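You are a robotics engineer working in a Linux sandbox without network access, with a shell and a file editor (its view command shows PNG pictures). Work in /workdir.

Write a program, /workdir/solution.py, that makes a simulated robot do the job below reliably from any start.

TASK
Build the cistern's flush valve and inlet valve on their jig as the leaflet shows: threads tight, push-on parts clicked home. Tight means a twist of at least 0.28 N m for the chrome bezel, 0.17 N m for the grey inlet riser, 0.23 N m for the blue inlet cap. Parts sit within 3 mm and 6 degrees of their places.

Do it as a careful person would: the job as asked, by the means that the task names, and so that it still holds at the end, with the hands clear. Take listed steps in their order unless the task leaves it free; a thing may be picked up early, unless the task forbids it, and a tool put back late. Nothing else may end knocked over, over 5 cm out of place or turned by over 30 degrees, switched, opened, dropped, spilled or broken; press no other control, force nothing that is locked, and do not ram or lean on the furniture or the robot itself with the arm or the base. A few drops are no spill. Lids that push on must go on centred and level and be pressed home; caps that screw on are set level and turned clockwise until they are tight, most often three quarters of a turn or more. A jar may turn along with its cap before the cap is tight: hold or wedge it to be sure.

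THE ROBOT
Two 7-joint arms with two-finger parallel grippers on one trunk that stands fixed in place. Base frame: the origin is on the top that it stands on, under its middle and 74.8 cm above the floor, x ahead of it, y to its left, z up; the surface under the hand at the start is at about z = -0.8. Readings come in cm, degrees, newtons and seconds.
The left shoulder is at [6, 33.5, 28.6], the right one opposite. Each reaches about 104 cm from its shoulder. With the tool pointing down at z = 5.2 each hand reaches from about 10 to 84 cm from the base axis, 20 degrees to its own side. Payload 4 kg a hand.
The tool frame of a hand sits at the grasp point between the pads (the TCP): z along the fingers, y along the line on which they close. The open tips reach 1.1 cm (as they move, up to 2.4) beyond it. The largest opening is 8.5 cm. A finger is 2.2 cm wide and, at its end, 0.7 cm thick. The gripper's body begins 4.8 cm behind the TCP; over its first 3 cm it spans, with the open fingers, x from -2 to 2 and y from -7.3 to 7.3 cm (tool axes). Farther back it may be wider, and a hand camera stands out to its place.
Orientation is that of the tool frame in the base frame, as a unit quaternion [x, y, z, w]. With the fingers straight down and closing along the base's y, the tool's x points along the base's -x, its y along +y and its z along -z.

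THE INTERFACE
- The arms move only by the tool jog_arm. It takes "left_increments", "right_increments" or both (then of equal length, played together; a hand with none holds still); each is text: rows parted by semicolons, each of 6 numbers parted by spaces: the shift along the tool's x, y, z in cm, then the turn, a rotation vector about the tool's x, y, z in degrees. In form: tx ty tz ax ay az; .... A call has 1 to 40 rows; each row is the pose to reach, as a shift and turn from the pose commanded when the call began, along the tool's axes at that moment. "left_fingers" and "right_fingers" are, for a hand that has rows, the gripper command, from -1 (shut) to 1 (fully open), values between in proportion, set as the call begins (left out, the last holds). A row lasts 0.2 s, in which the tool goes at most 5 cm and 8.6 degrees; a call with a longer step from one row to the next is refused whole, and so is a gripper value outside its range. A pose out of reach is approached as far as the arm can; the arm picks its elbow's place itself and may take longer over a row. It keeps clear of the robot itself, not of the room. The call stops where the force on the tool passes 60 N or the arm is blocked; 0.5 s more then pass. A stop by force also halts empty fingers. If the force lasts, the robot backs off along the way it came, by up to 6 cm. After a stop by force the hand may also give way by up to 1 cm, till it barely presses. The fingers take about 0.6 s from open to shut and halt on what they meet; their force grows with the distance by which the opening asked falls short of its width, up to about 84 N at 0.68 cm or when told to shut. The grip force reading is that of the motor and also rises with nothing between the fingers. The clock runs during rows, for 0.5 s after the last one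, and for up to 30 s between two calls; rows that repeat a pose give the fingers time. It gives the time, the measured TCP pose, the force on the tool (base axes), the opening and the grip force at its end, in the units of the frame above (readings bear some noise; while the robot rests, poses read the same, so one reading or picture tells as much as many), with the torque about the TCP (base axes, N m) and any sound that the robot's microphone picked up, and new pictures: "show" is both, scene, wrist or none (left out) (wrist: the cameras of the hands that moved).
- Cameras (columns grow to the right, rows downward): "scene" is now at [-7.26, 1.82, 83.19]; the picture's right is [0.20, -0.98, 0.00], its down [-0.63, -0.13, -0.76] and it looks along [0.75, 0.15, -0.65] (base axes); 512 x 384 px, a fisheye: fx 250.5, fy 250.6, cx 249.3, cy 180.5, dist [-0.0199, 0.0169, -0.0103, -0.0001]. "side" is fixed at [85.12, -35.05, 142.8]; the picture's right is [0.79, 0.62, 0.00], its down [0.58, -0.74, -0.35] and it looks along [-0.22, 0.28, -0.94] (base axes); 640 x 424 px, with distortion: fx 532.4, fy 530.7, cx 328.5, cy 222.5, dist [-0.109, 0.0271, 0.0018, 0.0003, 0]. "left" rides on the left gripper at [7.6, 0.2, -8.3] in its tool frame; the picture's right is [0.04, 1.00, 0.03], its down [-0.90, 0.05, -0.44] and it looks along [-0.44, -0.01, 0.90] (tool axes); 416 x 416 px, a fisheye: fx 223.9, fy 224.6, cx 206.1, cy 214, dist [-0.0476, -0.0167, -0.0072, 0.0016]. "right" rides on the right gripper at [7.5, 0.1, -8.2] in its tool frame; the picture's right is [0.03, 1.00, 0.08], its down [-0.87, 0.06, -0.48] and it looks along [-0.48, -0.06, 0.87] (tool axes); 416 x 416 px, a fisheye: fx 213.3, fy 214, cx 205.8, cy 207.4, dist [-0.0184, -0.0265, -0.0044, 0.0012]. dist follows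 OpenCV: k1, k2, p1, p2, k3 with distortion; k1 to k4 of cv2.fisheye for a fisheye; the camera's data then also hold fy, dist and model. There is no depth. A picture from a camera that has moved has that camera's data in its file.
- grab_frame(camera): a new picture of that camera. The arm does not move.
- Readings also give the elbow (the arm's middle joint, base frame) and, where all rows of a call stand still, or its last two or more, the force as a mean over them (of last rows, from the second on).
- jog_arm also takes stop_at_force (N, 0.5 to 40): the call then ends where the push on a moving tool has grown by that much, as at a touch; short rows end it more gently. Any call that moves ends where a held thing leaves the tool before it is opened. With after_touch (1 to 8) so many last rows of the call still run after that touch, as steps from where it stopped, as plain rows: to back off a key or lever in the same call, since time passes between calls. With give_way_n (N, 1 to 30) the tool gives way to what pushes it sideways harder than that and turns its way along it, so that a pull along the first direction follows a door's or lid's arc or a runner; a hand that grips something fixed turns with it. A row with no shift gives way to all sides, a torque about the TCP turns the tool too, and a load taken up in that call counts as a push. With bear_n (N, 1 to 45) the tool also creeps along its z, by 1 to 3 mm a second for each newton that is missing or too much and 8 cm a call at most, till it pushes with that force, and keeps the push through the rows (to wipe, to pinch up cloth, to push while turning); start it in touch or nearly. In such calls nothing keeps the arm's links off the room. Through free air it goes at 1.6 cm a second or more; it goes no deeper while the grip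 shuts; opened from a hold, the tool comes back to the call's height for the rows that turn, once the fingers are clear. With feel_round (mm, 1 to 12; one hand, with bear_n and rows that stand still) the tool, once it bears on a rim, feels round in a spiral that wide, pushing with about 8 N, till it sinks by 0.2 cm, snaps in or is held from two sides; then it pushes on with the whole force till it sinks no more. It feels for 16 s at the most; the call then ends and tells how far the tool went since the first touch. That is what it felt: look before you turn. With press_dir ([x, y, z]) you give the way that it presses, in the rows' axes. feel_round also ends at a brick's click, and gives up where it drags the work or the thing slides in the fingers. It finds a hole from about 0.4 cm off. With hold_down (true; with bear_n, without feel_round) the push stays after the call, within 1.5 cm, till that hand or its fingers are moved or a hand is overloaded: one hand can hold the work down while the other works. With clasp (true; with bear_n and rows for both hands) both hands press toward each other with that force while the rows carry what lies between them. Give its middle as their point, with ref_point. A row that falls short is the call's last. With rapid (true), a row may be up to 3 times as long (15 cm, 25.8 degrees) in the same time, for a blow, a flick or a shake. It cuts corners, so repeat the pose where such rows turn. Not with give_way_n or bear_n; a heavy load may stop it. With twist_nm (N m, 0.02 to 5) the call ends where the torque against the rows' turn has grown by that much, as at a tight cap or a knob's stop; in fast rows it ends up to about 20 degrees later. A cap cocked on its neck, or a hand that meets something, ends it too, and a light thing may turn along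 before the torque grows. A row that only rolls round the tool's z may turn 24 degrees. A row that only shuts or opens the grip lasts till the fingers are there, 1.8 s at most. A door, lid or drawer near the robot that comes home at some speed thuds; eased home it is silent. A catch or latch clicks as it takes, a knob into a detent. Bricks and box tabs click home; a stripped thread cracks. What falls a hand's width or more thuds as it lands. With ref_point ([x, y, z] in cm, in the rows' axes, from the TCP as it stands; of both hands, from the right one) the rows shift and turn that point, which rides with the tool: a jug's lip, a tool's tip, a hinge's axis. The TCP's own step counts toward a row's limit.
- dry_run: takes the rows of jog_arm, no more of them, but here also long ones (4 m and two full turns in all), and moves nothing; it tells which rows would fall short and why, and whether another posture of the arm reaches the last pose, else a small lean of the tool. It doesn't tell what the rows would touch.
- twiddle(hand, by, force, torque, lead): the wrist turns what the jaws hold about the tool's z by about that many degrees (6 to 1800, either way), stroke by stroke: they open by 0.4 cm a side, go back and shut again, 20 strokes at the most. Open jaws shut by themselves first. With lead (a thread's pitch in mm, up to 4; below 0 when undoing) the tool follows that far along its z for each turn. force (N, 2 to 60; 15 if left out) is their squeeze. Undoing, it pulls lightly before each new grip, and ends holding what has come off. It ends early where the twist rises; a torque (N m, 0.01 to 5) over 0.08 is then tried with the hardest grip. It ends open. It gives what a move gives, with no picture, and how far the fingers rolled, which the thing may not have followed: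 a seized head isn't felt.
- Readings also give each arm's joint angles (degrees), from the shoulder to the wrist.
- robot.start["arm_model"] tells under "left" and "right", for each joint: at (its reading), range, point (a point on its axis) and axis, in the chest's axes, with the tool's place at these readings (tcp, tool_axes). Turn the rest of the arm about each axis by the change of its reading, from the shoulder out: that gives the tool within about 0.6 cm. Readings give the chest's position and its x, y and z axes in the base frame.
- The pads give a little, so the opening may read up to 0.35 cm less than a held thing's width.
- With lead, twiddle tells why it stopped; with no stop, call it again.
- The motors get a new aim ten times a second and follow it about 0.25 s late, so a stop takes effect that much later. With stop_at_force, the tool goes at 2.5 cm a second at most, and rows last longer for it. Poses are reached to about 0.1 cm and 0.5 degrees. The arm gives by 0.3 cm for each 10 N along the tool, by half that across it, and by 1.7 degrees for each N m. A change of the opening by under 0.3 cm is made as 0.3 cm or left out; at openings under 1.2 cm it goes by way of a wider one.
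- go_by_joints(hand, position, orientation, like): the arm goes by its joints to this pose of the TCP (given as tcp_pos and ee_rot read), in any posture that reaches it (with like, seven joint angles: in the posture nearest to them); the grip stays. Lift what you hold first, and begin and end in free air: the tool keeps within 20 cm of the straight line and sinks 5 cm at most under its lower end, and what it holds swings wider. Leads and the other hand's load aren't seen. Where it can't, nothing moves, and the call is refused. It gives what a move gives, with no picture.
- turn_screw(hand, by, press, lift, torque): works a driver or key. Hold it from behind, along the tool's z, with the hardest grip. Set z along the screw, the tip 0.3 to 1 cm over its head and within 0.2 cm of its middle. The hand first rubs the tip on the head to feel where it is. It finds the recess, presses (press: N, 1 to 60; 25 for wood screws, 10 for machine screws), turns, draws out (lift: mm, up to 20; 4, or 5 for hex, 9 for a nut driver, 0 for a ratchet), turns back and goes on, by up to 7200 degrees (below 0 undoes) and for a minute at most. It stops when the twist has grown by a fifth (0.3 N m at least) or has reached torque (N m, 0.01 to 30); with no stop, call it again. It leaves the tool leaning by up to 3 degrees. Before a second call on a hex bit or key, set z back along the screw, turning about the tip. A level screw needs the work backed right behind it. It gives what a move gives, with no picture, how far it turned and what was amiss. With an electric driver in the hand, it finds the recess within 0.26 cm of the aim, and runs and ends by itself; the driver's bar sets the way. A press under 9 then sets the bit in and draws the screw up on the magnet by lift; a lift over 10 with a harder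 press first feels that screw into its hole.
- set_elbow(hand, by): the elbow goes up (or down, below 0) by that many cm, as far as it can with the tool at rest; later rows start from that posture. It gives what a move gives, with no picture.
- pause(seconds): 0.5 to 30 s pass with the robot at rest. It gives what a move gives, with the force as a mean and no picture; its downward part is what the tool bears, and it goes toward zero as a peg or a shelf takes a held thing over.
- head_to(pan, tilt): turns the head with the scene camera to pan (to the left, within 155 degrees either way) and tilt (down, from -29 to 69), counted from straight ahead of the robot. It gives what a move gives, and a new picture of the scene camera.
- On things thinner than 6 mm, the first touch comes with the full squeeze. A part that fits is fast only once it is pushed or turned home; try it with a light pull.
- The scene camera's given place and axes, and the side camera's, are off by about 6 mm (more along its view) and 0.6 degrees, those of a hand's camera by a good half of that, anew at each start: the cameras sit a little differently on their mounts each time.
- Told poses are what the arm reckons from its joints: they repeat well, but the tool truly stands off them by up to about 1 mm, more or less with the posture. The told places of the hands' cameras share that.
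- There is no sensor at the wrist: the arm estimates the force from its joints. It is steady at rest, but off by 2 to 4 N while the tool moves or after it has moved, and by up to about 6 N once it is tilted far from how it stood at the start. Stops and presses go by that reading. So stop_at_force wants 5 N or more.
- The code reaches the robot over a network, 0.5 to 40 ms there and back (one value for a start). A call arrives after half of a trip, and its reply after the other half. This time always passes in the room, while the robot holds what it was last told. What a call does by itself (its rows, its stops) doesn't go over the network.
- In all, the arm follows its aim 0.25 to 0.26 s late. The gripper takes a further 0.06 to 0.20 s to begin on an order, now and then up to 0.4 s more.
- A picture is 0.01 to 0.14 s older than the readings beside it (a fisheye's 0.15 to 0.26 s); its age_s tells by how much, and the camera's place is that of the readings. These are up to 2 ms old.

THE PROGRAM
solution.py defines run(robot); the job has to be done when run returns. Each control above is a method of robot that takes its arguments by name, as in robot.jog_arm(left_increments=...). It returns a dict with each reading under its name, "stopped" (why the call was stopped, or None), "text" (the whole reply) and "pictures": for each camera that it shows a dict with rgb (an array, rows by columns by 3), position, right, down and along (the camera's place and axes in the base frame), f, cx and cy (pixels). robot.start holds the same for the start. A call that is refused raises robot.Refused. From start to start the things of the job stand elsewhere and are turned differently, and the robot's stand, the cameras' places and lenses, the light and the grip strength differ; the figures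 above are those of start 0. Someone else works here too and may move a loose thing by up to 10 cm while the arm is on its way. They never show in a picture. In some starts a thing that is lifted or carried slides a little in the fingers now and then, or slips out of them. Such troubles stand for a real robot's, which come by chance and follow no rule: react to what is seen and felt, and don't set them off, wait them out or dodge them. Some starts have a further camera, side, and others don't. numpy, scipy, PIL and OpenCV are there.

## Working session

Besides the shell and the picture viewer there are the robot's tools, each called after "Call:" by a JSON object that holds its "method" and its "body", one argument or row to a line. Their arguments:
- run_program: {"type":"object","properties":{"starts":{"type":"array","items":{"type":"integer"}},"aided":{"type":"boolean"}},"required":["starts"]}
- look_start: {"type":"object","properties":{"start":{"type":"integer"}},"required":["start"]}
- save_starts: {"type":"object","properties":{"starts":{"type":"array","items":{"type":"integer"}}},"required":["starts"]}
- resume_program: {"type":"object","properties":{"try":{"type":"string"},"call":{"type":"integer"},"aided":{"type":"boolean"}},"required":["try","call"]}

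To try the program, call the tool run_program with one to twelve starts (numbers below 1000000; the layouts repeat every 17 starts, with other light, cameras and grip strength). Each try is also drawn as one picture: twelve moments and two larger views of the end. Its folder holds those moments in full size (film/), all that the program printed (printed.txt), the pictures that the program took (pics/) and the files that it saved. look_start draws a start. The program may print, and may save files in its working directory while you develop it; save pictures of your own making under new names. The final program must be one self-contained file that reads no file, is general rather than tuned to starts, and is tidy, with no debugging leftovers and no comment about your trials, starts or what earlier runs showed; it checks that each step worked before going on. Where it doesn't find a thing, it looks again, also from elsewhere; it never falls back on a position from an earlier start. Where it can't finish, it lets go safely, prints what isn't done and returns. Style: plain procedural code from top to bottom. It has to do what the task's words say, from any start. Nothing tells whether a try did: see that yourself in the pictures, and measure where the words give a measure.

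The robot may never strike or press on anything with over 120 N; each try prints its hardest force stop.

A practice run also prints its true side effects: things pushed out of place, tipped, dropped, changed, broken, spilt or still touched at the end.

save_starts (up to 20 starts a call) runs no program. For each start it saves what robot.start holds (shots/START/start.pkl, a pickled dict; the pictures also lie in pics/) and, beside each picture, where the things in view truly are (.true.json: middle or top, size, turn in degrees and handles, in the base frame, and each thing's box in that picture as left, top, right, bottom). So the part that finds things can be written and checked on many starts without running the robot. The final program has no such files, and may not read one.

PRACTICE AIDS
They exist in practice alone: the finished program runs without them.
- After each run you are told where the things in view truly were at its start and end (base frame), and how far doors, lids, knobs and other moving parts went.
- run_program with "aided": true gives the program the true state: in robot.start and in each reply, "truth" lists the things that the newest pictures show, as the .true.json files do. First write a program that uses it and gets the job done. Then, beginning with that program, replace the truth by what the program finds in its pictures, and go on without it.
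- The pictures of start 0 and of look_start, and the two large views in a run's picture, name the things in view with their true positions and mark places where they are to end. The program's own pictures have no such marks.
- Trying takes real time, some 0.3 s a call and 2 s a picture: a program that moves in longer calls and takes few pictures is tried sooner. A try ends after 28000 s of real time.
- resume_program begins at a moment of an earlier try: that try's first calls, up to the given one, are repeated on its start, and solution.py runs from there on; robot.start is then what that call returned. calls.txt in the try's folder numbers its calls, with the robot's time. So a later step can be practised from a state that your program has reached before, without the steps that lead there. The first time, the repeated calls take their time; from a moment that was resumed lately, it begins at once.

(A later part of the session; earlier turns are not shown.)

```bash
cd /workdir/dev; ls -la; wc -l p*.py; cat mk.sh; cat p0_head.py p0b_shapes.py
```

```text
total 420
drwxr-xr-x 2 agent agent  4096 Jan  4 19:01 .
drwxr-xr-x 8 agent agent  4096 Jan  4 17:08 ..
-rw-r--r-- 1 agent agent  1544 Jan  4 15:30 base0.py
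-rw-r--r-- 1 agent agent  3205 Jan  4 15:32 base1.py
-rw-r--r-- 1 agent agent   309 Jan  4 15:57 cal005.pkl
-rw-r--r-- 1 agent agent  2468 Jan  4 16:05 cal007.pkl
-rw-r--r-- 1 agent agent  3587 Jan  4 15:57 cal_t.py
-rw-r--r-- 1 agent agent  3019 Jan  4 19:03 dbg.py
-rw-r--r-- 1 agent agent   739 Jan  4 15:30 e1.py
-rw-r--r-- 1 agent agent  1334 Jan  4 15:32 e2.py
-rw-r--r-- 1 agent agent  3581 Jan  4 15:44 e3.py
-rw-r--r-- 1 agent agent   909 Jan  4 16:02 e4.py
-rw-r--r-- 1 agent agent  6613 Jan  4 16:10 e5.py
-rw-r--r-- 1 agent agent   479 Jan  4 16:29 e6.py
-rw-r--r-- 1 agent agent  4018 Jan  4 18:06 e7.py
-rw-r--r-- 1 agent agent  1881 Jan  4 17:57 e8.py
-rw-r--r-- 1 agent agent  2363 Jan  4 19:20 e9.py
-rw-r--r-- 1 agent agent   565 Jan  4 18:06 ed.py
-rw-r--r-- 1 agent agent  2486 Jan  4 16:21 jig007.pkl
-rw-r--r-- 1 agent agent   132 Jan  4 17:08 mk.sh
-rw-r--r-- 1 agent agent   837 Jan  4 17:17 mkres.py
-rw-r--r-- 1 agent agent  4581 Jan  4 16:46 off.py
-rw-r--r-- 1 agent agent  2157 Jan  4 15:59 p0_head.py
-rw-r--r-- 1 agent agent  2160 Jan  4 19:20 p0b_shapes.py
-rw-r--r-- 1 agent agent  3180 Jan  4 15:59 p1_arm.py
-rw-r--r-- 1 agent agent 11361 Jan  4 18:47 p2_motion.py
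-rw-r--r-- 1 agent agent 12452 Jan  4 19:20 p3_see.py
-rw-r--r-- 1 agent agent 11887 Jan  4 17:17 p4_room.py
-rw-r--r-- 1 agent agent 11757 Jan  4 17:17 p5_parts.py
-rw-r--r-- 1 agent agent 10991 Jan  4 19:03 p6_plan.py
-rw-r--r-- 1 agent agent  6987 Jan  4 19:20 p7_handle.py
-rw-r--r-- 1 agent agent  1958 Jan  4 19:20 p8_mount.py
-rw-r--r-- 1 agent agent   319 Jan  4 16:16 show.py
-rw-r--r-- 1 agent agent  1043 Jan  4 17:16 sv.py
-rw-r--r-- 1 agent agent   802 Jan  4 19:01 t_b.py
-rw-r--r-- 1 agent agent   895 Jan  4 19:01 t_m.py
-rw-r--r-- 1 agent agent   563 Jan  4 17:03 t_map.py
-rw-r--r-- 1 agent agent   876 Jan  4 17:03 t_plan.py
-rw-r--r-- 1 agent agent  1119 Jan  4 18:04 t_route.py
-rw-r--r-- 1 agent agent   674 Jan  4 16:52 t_search.py
-rw-r--r-- 1 agent agent   605 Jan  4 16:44 t_show.py
-rw-r--r-- 1 agent agent  1736 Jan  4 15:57 vt.py
-rw-r--r-- 1 agent agent  5293 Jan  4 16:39 w0.pkl
-rw-r--r-- 1 agent agent  5293 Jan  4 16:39 w1.pkl
-rw-r--r-- 1 agent agent  5293 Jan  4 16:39 w10.pkl
-rw-r--r-- 1 agent agent  5293 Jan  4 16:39 w13.pkl
-rw-r--r-- 1 agent agent  5293 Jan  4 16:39 w14.pkl
-rw-r--r-- 1 agent agent  5293 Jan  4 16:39 w15.pkl
-rw-r--r-- 1 agent agent  5293 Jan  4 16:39 w16.pkl
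-rw-r--r-- 1 agent agent  5293 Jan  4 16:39 w2.pkl
-rw-r--r-- 1 agent agent  5293 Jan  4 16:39 w4.pkl
-rw-r--r-- 1 agent agent  5293 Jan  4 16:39 w5.pkl
-rw-r--r-- 1 agent agent  5293 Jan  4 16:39 w7.pkl
-rw-r--r-- 1 agent agent  5293 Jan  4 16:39 w8.pkl
-rw-r--r-- 1 agent agent  7557 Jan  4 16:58 wp0.pkl
-rw-r--r-- 1 agent agent  7557 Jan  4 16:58 wp1.pkl
-rw-r--r-- 1 agent agent  7557 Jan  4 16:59 wp10.pkl
-rw-r--r-- 1 agent agent  7557 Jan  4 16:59 wp13.pkl
-rw-r--r-- 1 agent agent  7557 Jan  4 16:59 wp14.pkl
-rw-r--r-- 1 agent agent  7557 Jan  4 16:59 wp15.pkl
-rw-r--r-- 1 agent agent  7557 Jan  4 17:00 wp16.pkl
-rw-r--r-- 1 agent agent  7557 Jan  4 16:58 wp2.pkl
-rw-r--r-- 1 agent agent  7557 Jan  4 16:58 wp4.pkl
-rw-r--r-- 1 agent agent  7557 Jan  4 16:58 wp5.pkl
-rw-r--r-- 1 agent agent  7557 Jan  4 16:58 wp7.pkl
-rw-r--r-- 1 agent agent  7557 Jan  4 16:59 wp8.pkl
-rw-r--r-- 1 agent agent   668 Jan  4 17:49 zt.py
   81 p0_head.py
   46 p0b_shapes.py
   65 p1_arm.py
  263 p2_motion.py
  243 p3_see.py
  236 p4_room.py
  236 p5_parts.py
  220 p6_plan.py
  155 p7_handle.py
   36 p8_mount.py
 1581 total
cd /workdir/dev; cat p[0-9]*.py "$@" > ../solution.py; python3 -m py_compile ../solution.py && echo built $(wc -l < ../solution.py)
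"""Builds the cistern's flush valve and inlet valve on their jig.

Lengths are in cm, angles in degrees, forces in N, all in the robot's base frame.
"""
import itertools

import cv2
import numpy as np
from scipy import ndimage
from scipy.spatial.transform import Rotation

HANDS = ("left", "right")
UP = np.array([0.0, 0.0, 1.0])

# What the program knows at the moment: robot, last readings, cameras, bench, jig, parts.
world = {}


class Trouble(Exception):
    """A step did not work."""


# ---------------------------------------------------------------- geometry

def unit(v):
    return v / (np.linalg.norm(v, axis=-1, keepdims=True) + 1e-12)


def wrap(angle):
    return (angle + 180.0) % 360.0 - 180.0


def about(axis, angle):
    """Rotation matrix, or a stack of them, about the axis 'x', 'y' or 'z'."""
    vector = np.eye(3)["xyz".index(axis)]
    return Rotation.from_rotvec(np.multiply.outer(angle, vector), degrees=True).as_matrix()


def turned(vector):
    return Rotation.from_rotvec(vector, degrees=True).as_matrix()


def turn_of(matrix):
    return Rotation.from_matrix(matrix).as_rotvec(degrees=True)


def angle_between(a, b):
    return np.degrees(np.arctan2(np.linalg.norm(np.cross(a, b)), np.dot(a, b)))


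def swing(a, b):
    """The smallest rotation that takes direction a to direction b."""
    pivot = np.cross(a, b)
    if np.linalg.norm(pivot) < 1e-9:
        pivot = np.cross(a, [0.6, 0.8, 0.0])
    return turned(unit(pivot) * angle_between(a, b))


def bearing(v):
    return np.degrees(np.arctan2(v[1], v[0]))


def level(angle):
    """The level direction with this bearing."""
    return np.array([np.cos(np.radians(angle)), np.sin(np.radians(angle)), 0.0])


def tool_axes(heading, lean=0.0):
    """Fingers down, the camera's side toward heading; a lean tips the fingers toward it."""
    return about("z", heading) @ np.diag([1.0, -1.0, -1.0]) @ about("y", lean)


def tip_reach(width):
    """How far the finger tips reach beyond the TCP at this opening."""
    return 2.45 - 5.715 * (1.0 - np.sqrt(1.0 - ((width / 2 - 0.55) / 5.715) ** 2))


def other(hand):
    return "left" if hand == "right" else "right"


# ---------------------------------------------------------------- the things' shapes

# Each part as a stack of rings from its foot up: (low, high, inner radius, outer radius).
# All things share one size factor, which is measured on the jig.
RINGS = {
    "gasket": [(0, 0.7, 2.2, 2.87)],
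    "seat": [(0, 3.0, 1.0, 1.75), (3.0, 3.8, 1.0, 2.9), (3.8, 4.4, 2.08, 2.4)],
    "seal": [(0, 0.7, 1.05, 1.97)],
    "tube": [(0, 1.6, 0.65, 0.95), (1.6, 1.9, 0.65, 1.7), (1.9, 10.4, 0.65, 0.95)],
    "float": [(0, 3.6, 1.1, 2.1)],
    "tower": [(0, 10.0, 2.5, 2.9), (10.0, 10.6, 1.05, 2.9), (10.6, 11.6, 1.05, 1.8)],
    "bezel": [(0, 1.0, 1.85, 2.33), (1.0, 1.3, 0.42, 2.33), (1.3, 1.6, 0.42, 2.7), (1.6, 2.2, 2.38, 2.7)],
    "ring": [(0, 1.5, 1.07, 2.25)],
    "button": [(0, 2.5, 0, 0.32), (2.5, 4.8, 0, 1.0), (4.8, 5.0, 0, 0.82)],
    "riser": [(0, 1.2, 0.7, 1.0), (1.2, 2.2, 0.7, 1.52), (2.2, 5.6, 0.7, 1.0), (5.6, 6.1, 0.7, 1.52),
              (6.1, 13.2, 0.7, 1.0)],
    "cup": [(0, 4.0, 1.2, 2.6)],
    "filter": [(0, 1.8, 0, 0.62), (1.8, 2.7, 0, 1.0), (2.7, 3.3, 0, 0.26)],
    "diaphragm": [(0, 0.9, 0.4, 1.0)],
    "cap": [(0, 2.8, 1.1, 1.7), (2.8, 3.1, 0, 1.7), (3.1, 3.3, 0, 1.56)],
}

# The jig in its own frame: x from the flush boss to the inlet boss, y toward the leaflet.
# Rings are (x, y, low, high, inner, outer), boxes (x, y, low, high, half length, half width).
FLUSH_X, INLET_X = -4.5, 5.0
JIG = {"rings": [(FLUSH_X, 0, 0.8, 3.33, 1.85, 2.98), (FLUSH_X, 0, 3.33, 3.77, 1.85, 2.07),
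                 (INLET_X, 0, 0.8, 3.33, 1.13, 1.87)],
       "boxes": [(0, 0, 0, 0.8, 9.0, 4.9)]}
RACK = {"rings": [], "boxes": [(0, 0, 0, 3.25, 6.35, 2.3), (0, 0, 0, 0.2, 8.7, 1.1)]}
SHEET = {"rings": [], "boxes": [(0, 15.2, -0.3, 0, 21.0, 15.2)]}
# The fully open fingers' pads as the camera sees them, along the tool's y, z and x.
PADS = {"rings": [], "boxes": [(side * 4.64, -0.87, -1.1, 1.07, 0.29, 1.71) for side in (-1, 1)]}


def shape(name):
    return np.array(RINGS[name], float) * world["scale"]


def length(name):
    return shape(name)[-1, 1]


def body_of(name):
    return {"rings": [(0, 0) + ring for ring in RINGS[name]], "boxes": []}
```

```bash
cd /workdir/dev; cat p1_arm.py p2_motion.py
```

```text
# ---------------------------------------------------------------- the arms' kinematics

def measure_arm(hand):
    """Link lengths, side offsets and joint senses, from the arm model turned back to zero."""
    start = world["robot"].start
    model = start["arm_model"][hand]
    turn, shift, points, axes = np.eye(3), np.array(start["chest position"], float), [], []
    for at, point, axis in zip(model["at"], np.array(model["point"]), np.array(model["axis"])):
        points.append(turn @ point + shift)
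        axes.append(turn @ axis)
        turn = turn @ turned(-at * unit(axis))
        shift = points[-1] - turn @ point
    tcp = turn @ model["tcp"] + shift
    return {"shoulder": np.array([points[0][0], points[0][1], points[1][2]]),
            "upper": np.array([0.0, points[2][1] - points[0][1], points[3][2] - points[1][2]]),
            "fore": np.array([0.0, points[4][1] - points[2][1], points[5][2] - points[3][2]]),
            "hand": tcp[2] - points[5][2],
            "sense": np.sign(np.sum(axes, axis=1)),
            "tool": np.round(turn @ np.array(model["tool_axes"]).T),
            "range": np.array(model["range"])}


def forward(hand, joints):
    """Elbow, wrist, TCP and tool axes for rows of joint angles."""
    arm = world["arms"][hand]
    q = (np.atleast_2d(joints) * arm["sense"]).T
    turn = about("z", q[0]) @ about("y", q[1])
    elbow = arm["shoulder"] + turn @ arm["upper"]
    turn = turn @ about("z", q[2]) @ about("y", q[3])
    wrist = elbow + turn @ arm["fore"]
    turn = turn @ about("z", q[4]) @ about("y", q[5]) @ about("z", q[6]) @ arm["tool"]
    return elbow, wrist, wrist + arm["hand"] * turn[:, :, 2], turn


def inverse(hand, position, axes, swivel=0.0):
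    """Joint angles with the elbow up that give this pose with room to move, or None."""
    arm = world["arms"][hand]
    upper, fore = arm["upper"], arm["fore"]
    d = position - arm["hand"] * axes[:, 2] - arm["shoulder"]
    a = 2 * upper[2] * fore[2]
    b = 2 * upper[1] * fore[2] * np.sin(np.radians(swivel))
    c = d @ d - upper @ upper - fore @ fore - 2 * upper[1] * fore[1] * np.cos(np.radians(swivel))
    if abs(c) >= np.hypot(a, b):
        return None
    bend = np.degrees(np.arctan2(b, a) + np.arccos(c / np.hypot(a, b)))
    elbow = about("z", swivel) @ about("y", bend)
    v = upper + elbow @ fore
    out = np.hypot(d[0], d[1])
    if out < abs(v[1]) + 6.0:
        return None
    pan = bearing(d) - np.degrees(np.arcsin(v[1] / out))
    lift = np.degrees(np.arctan2(np.sqrt(out ** 2 - v[1] ** 2), d[2]) - np.arctan2(v[0], v[2]))
    m = (about("z", pan) @ about("y", lift) @ elbow).T @ axes @ arm["tool"].T
    roll = bearing(m[:, 2])
    pitch = np.degrees(np.arccos(np.clip(m[2, 2], -1, 1)))
    spin = bearing([-m[2, 0], m[2, 1]])
    if abs(roll) > 110:
        roll, pitch, spin = wrap(roll + 180), -pitch, wrap(spin + 180)
    q = np.array([wrap(pan), lift, swivel, bend, roll, pitch, spin]) * arm["sense"]
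    spare = np.array([[50, 50], [10, 10], [10, 10], [16, 4], [10, 10], [6, 6], [12, 12]])
    if np.any(q < arm["range"][:, 0] + spare[:, 0]) or np.any(q > arm["range"][:, 1] - spare[:, 1]):
        return None
    return q


# ---------------------------------------------------------------- keeping clear of things

def hand_balls(width):
    """Balls (x, y, z, radius) in the tool frame that stand for fingers, gripper and cameras."""
    half, tip = width / 2, tip_reach(width)
    balls = [(8.3, 0, -10, 2.3), (5.3, 0, -11.5, 1.3), (-4.2, 0, -10, 2.6), (0, 0, -6.8, 2.0),
             (0, 0, -11.5, 3.9), (0, 0, -17, 4.7), (0, 0, -22, 4.7), (0, 0, -27, 4.9), (6.2, 0, -16, 2.5)]
    for s in (-1, 1):
        balls += [(x, s * (half + 0.37), tip - 0.37, 0.37) for x in (-0.75, -0.25, 0.25, 0.75)]
        balls += [(x, s * (half + 0.55), tip - back, 0.6) for x in (-0.55, 0.55) for back in (1.1, 1.9, 2.7)]
        balls += [(0, s * (half + 0.8), tip - 3.6, 1.1), (0, s * (half + 1.4), tip - 5.2, 1.7),
                  (0, s * (half / 2 + 3.4), -5.5, 1.9), (0, s * 5.5, -7.5, 2.0),
                  (0, s * 2.2, -6.8, 2.0), (6.2, s * 3.0, -16, 2.5)]
    return np.array(balls, float)


def part_balls(name, foot, axis):
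    """Small balls all over a part's skin."""
    points = [radius * level(angle) + z * UP for low, high, _, radius in shape(name)
              for z in np.linspace(low, high, int((high - low) / 2.5) + 2) for angle in range(0, 360, 45)]
    return np.c_[foot + np.array(points) @ swing(UP, axis).T, np.full(len(points), 0.2)]


def placed(balls, position, axes):
    """Tool-frame balls in the base frame, for one pose or a stack of poses."""
    centres = balls[:, :3] @ np.swapaxes(axes, -1, -2) + np.asarray(position)[..., None, :]
    radii = np.broadcast_to(balls[:, 3:], centres.shape[:-1] + (1,))
    return np.concatenate([centres, radii], axis=-1).reshape(-1, 4)


def limb_balls(hand, joints):
    elbow, wrist, _, _ = forward(hand, joints)
    shoulder = world["arms"][hand]["shoulder"]
    centres = np.vstack([elbow + s * (end - elbow) for end in (shoulder, wrist) for s in np.linspace(0, 1, 6)])
    return np.c_[centres, np.full(len(centres), 5.8)]


def block(centre, axes, half):
    return np.array(centre, float), axes, np.array(half, float), False


def drum(start, end, radius):
    start, end = np.array(start, float), np.array(end, float)
    half = np.array([radius, radius, np.linalg.norm(end - start) / 2])
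    return (start + end) / 2, swing(UP, unit(end - start)), half, True


def part_solids(name, foot, axis, margin=0.0):
    return [drum(foot + low * axis, foot + high * axis, radius + margin) for low, high, _, radius in shape(name)]


def parked(hand):
    """The posture in which an arm stands up over its own base, clear of the other arm and of the walls."""
    return np.array([-15.0 if hand == "left" else 15.0, 0, 0, 45, 0, 105, 0]) * world["arms"][hand]["sense"]


def obstacles(hand, ignore=(), mate_joints=None):
    """All that this hand has to keep clear of, but for the bench top. The other arm counts as parked."""
    solids = [drum([0, 0, -2], [0, 0, 17], 6.5), drum([-4, 0, 10], [-24, 0, 85], 6.0)]
    solids += world["fixtures"]
    for name, part in world["parts"].items():
        if name not in ignore:
            solids += part_solids(name, part["foot"], part["axis"], 0.15)
    mate = other(hand)
    shoulder = world["arms"][mate]["shoulder"]
    elbow, wrist, tcp, _ = forward(mate, parked(mate) if mate_joints is None else mate_joints)
    solids += [drum(shoulder * [1, 1, 0] - UP, shoulder, 6.0), drum(shoulder, elbow[0], 6.5),
               drum(elbow[0], wrist[0], 7.0), drum(wrist[0], tcp[0], 9.0),
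               block(shoulder * [1, 1, 0], np.eye(3), [5.5, 5.5, 1.0])]
    return solids


def gaps(balls, solids):
    """The distance of each ball from each solid, a row for each solid."""
    rows = []
    for centre, axes, half, is_round in solids:
        local = np.abs((balls[:, :3] - centre) @ axes)
        if is_round:
            local[:, 0], local[:, 1] = np.hypot(local[:, 0], local[:, 1]), 0.0
        over = local - half
        rows.append(np.linalg.norm(np.maximum(over, 0), axis=1) + np.minimum(over.max(axis=1), 0))
    return np.array(rows) - balls[:, 3]


def over_bench(balls):
    return (balls[:, 2] - balls[:, 3]).min() - world["bench"]


def arm_gaps(hand, joints, solids):
    """How near arm, hand and load come in these postures to each of the solids, and to the bench."""
    _, _, tcp, axes = forward(hand, joints)
    own = hand_balls(opening(hand))
    load = world["held"].get(hand)
    if load:
        own = np.vstack([own, part_balls(load["name"], load["foot"], load["axis"])])
    balls = np.vstack([placed(own, tcp, axes), limb_balls(hand, joints)])
    return np.r_[gaps(balls, solids).min(axis=1), over_bench(balls)]


# ---------------------------------------------------------------- moving

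def note(reply):
    """Keeps the readings of a reply; a part that has left the hand is trouble."""
    world["now"] = reply
    if "left the tool" in (reply["stopped"] or "") and world["held"]:
        raise Trouble("the part slipped out of the fingers")
    return reply


def pose_of(hand):
    now = world["now"]
    return np.array(now[hand + "_tcp_pos"], float), Rotation.from_quat(now[hand + "_ee_rot"]).as_matrix()


def joints_of(hand):
    return np.array(world["now"][hand + "_joint angles"], float)


def force_on(hand):
    return np.array(world["now"][hand + "_contact_force"], float)


def opening(hand):
    return world["now"][hand + "_width"]


def wait(seconds=0.5):
    return note(world["robot"].pause(seconds=seconds))


def aim_of(hand):
    """The pose last commanded, from which rows count. The tool stands a little off it, anew after each move."""
    return world["aims"].get(hand) or pose_of(hand)


def play(hand, rows, width=None, **options):
    """Plays rows of shifts and turns that are given in base axes."""
    (position, axes), rows = aim_of(hand), np.asarray(rows, float)
    steps = np.c_[rows[:, :3] @ axes, rows[:, 3:] @ axes]
    options[hand + "_increments"] = "; ".join(" ".join("%.4f" % v for v in step) for step in steps)
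    if width is not None:
        options[hand + "_fingers"] = float(np.clip(width / 4.25 - 1, -1, 1))
    try:
        reply = world["robot"].jog_arm(**options)
    except world["robot"].Refused as refusal:
        raise Trouble("a move was refused: %s" % refusal)
    as_told = not reply["stopped"] and "bear_n" not in options
    world["aims"][hand] = (position + rows[-1, :3], turned(rows[-1, 3:]) @ axes) if as_told else None
    return note(reply)


def shift(hand, by, turn=(0, 0, 0), step=3.0, hold=0, **options):
    """A straight move, in rows of at most step cm, with so many still rows at its end.

    Empty fingers that come off what they pressed on are stopped as if they had lost it, and go on.
    """
    count = int(np.clip(np.ceil(max(np.linalg.norm(by) / step, np.linalg.norm(turn) / 6.0)), 1, 40 - hold))
    share = np.r_[np.arange(1, count + 1) / count, np.ones(hold)]
    here, facing = aim_of(hand)
    reply = play(hand, np.outer(share, np.r_[by, turn]), **options)
    if "left the tool" in (reply["stopped"] or ""):
        reply = glide(hand, here + by, turned(turn) @ facing, step=step, hold=hold, **options)
    return reply


def glide(hand, position, axes=None, **options):
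    """A straight move to a pose."""
    here, facing = aim_of(hand)
    turn = np.zeros(3) if axes is None else turn_of(axes @ facing.T)
    return shift(hand, position - here, turn, **options)


def set_fingers(hand, width):
    return play(hand, np.zeros((2, 6)), width=width)


def trace(hand, goal):
    """Leads the tool by rows along the way that it takes on the straight line in joint space."""
    start = joints_of(hand)
    _, _, spots, frames = forward(hand, np.linspace(start, goal, int(np.abs(goal - start).sum() / 4) + 2)[1:])
    for first in range(0, len(spots), 40):
        here, facing = aim_of(hand)
        reply = play(hand, np.c_[spots[first:first + 40] - here, turn_of(frames[first:first + 40] @ facing.T)], rapid=True)
        if reply["stopped"]:
            break
    return reply


def go_joints(hand, goal):
    """Goes along the straight line in joint space, in pieces."""
    start = joints_of(hand)
    pieces = int((np.abs(goal - start) / [50, 50, 50, 50, 50, 50, 140]).max()) + 1
    for joints in np.linspace(start, goal, pieces + 1)[1:]:
        _, _, tcp, axes = forward(hand, joints)
        try:
            reply = world["robot"].go_by_joints(hand=hand, position=tcp[0].tolist(), like=joints.tolist(),
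                                                orientation=Rotation.from_matrix(axes[0]).as_quat().tolist())
            world["aims"][hand] = None if reply["stopped"] else (tcp[0], axes[0])
        except world["robot"].Refused:
            reply = trace(hand, joints)
        if note(reply)["stopped"]:
            raise Trouble("the arm was stopped on its way: %s" % reply["stopped"])


def raised(hand, joints, height):
    """The posture that holds the tool as it is, but at least this high; drawn in if need be."""
    _, _, tcp, axes = forward(hand, joints)
    if tcp[0, 2] >= height:
        return joints
    arm = world["arms"][hand]
    inward = unit((arm["shoulder"] - tcp[0]) * [1, 1, 0])
    for draw in (0, 3, 6, 10, 15, 20):
        spot = np.r_[tcp[0, :2], height] + draw * inward
        posture = inverse(hand, spot, axes[0], joints[2] * arm["sense"][2])
        if posture is not None:
            return posture
    return None


def ways_between(hand, start, goal):
    """Lists of postures from start to goal: higher and higher, then also by way of the open middle."""
    ways = [[start, raised(hand, start, height), raised(hand, goal, height), goal]
            for height in (-10, 12, 18, 24, 30, 36, 42, 50)]
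    side = np.sign(world["arms"][hand]["shoulder"][1])
    middles = [inverse(hand, np.array([x, side * y, z]), tool_axes(0)) for x, y, z in ((42, 0, 40), (32, 8, 28))]
    ways += [way[:2] + [np.r_[middle[:6], (start[6] + goal[6]) / 2]] + way[2:]
             for middle in middles if middle is not None for way in ways]
    return [way for way in ways if all(stop is not None for stop in way)]


def route(hand, goal):
    """Takes the arm to a posture by the first way that stays clear of everything known."""
    start = joints_of(hand)
    solids = obstacles(hand, mate_joints=joints_of(other(hand)))
    wanted = np.minimum(2.5, arm_gaps(hand, [start, goal], solids) - 0.25)
    least_lack, best_way = np.inf, None
    for way in ways_between(hand, start, goal):
        samples = np.vstack([np.linspace(a, b, int(np.abs(b - a).max() / 2.0) + 2) for a, b in zip(way, way[1:])])
        room = arm_gaps(hand, samples, solids)
        if np.all(room >= np.minimum(wanted, 0.6)) and (wanted - room).max() < least_lack:
            least_lack, best_way = (wanted - room).max(), way
        if least_lack <= 0:
            break
    if best_way is None:
        raise Trouble("there is no clear way for the %s arm" % hand)
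    for a, b in zip(best_way, best_way[1:]):
        if np.abs(b - a).max() > 0.2:
            go_joints(hand, b)


def park(hand):
    if np.abs(joints_of(hand) - parked(hand)).max() > 12:
        route(hand, parked(hand))


def travel(hand, position, axes, swivel=0.0):
    goal = inverse(hand, position, axes, swivel)
    if goal is None:
        raise Trouble("the %s hand does not reach %s" % (hand, np.round(position, 1)))
    park(other(hand))
    route(hand, goal)
```

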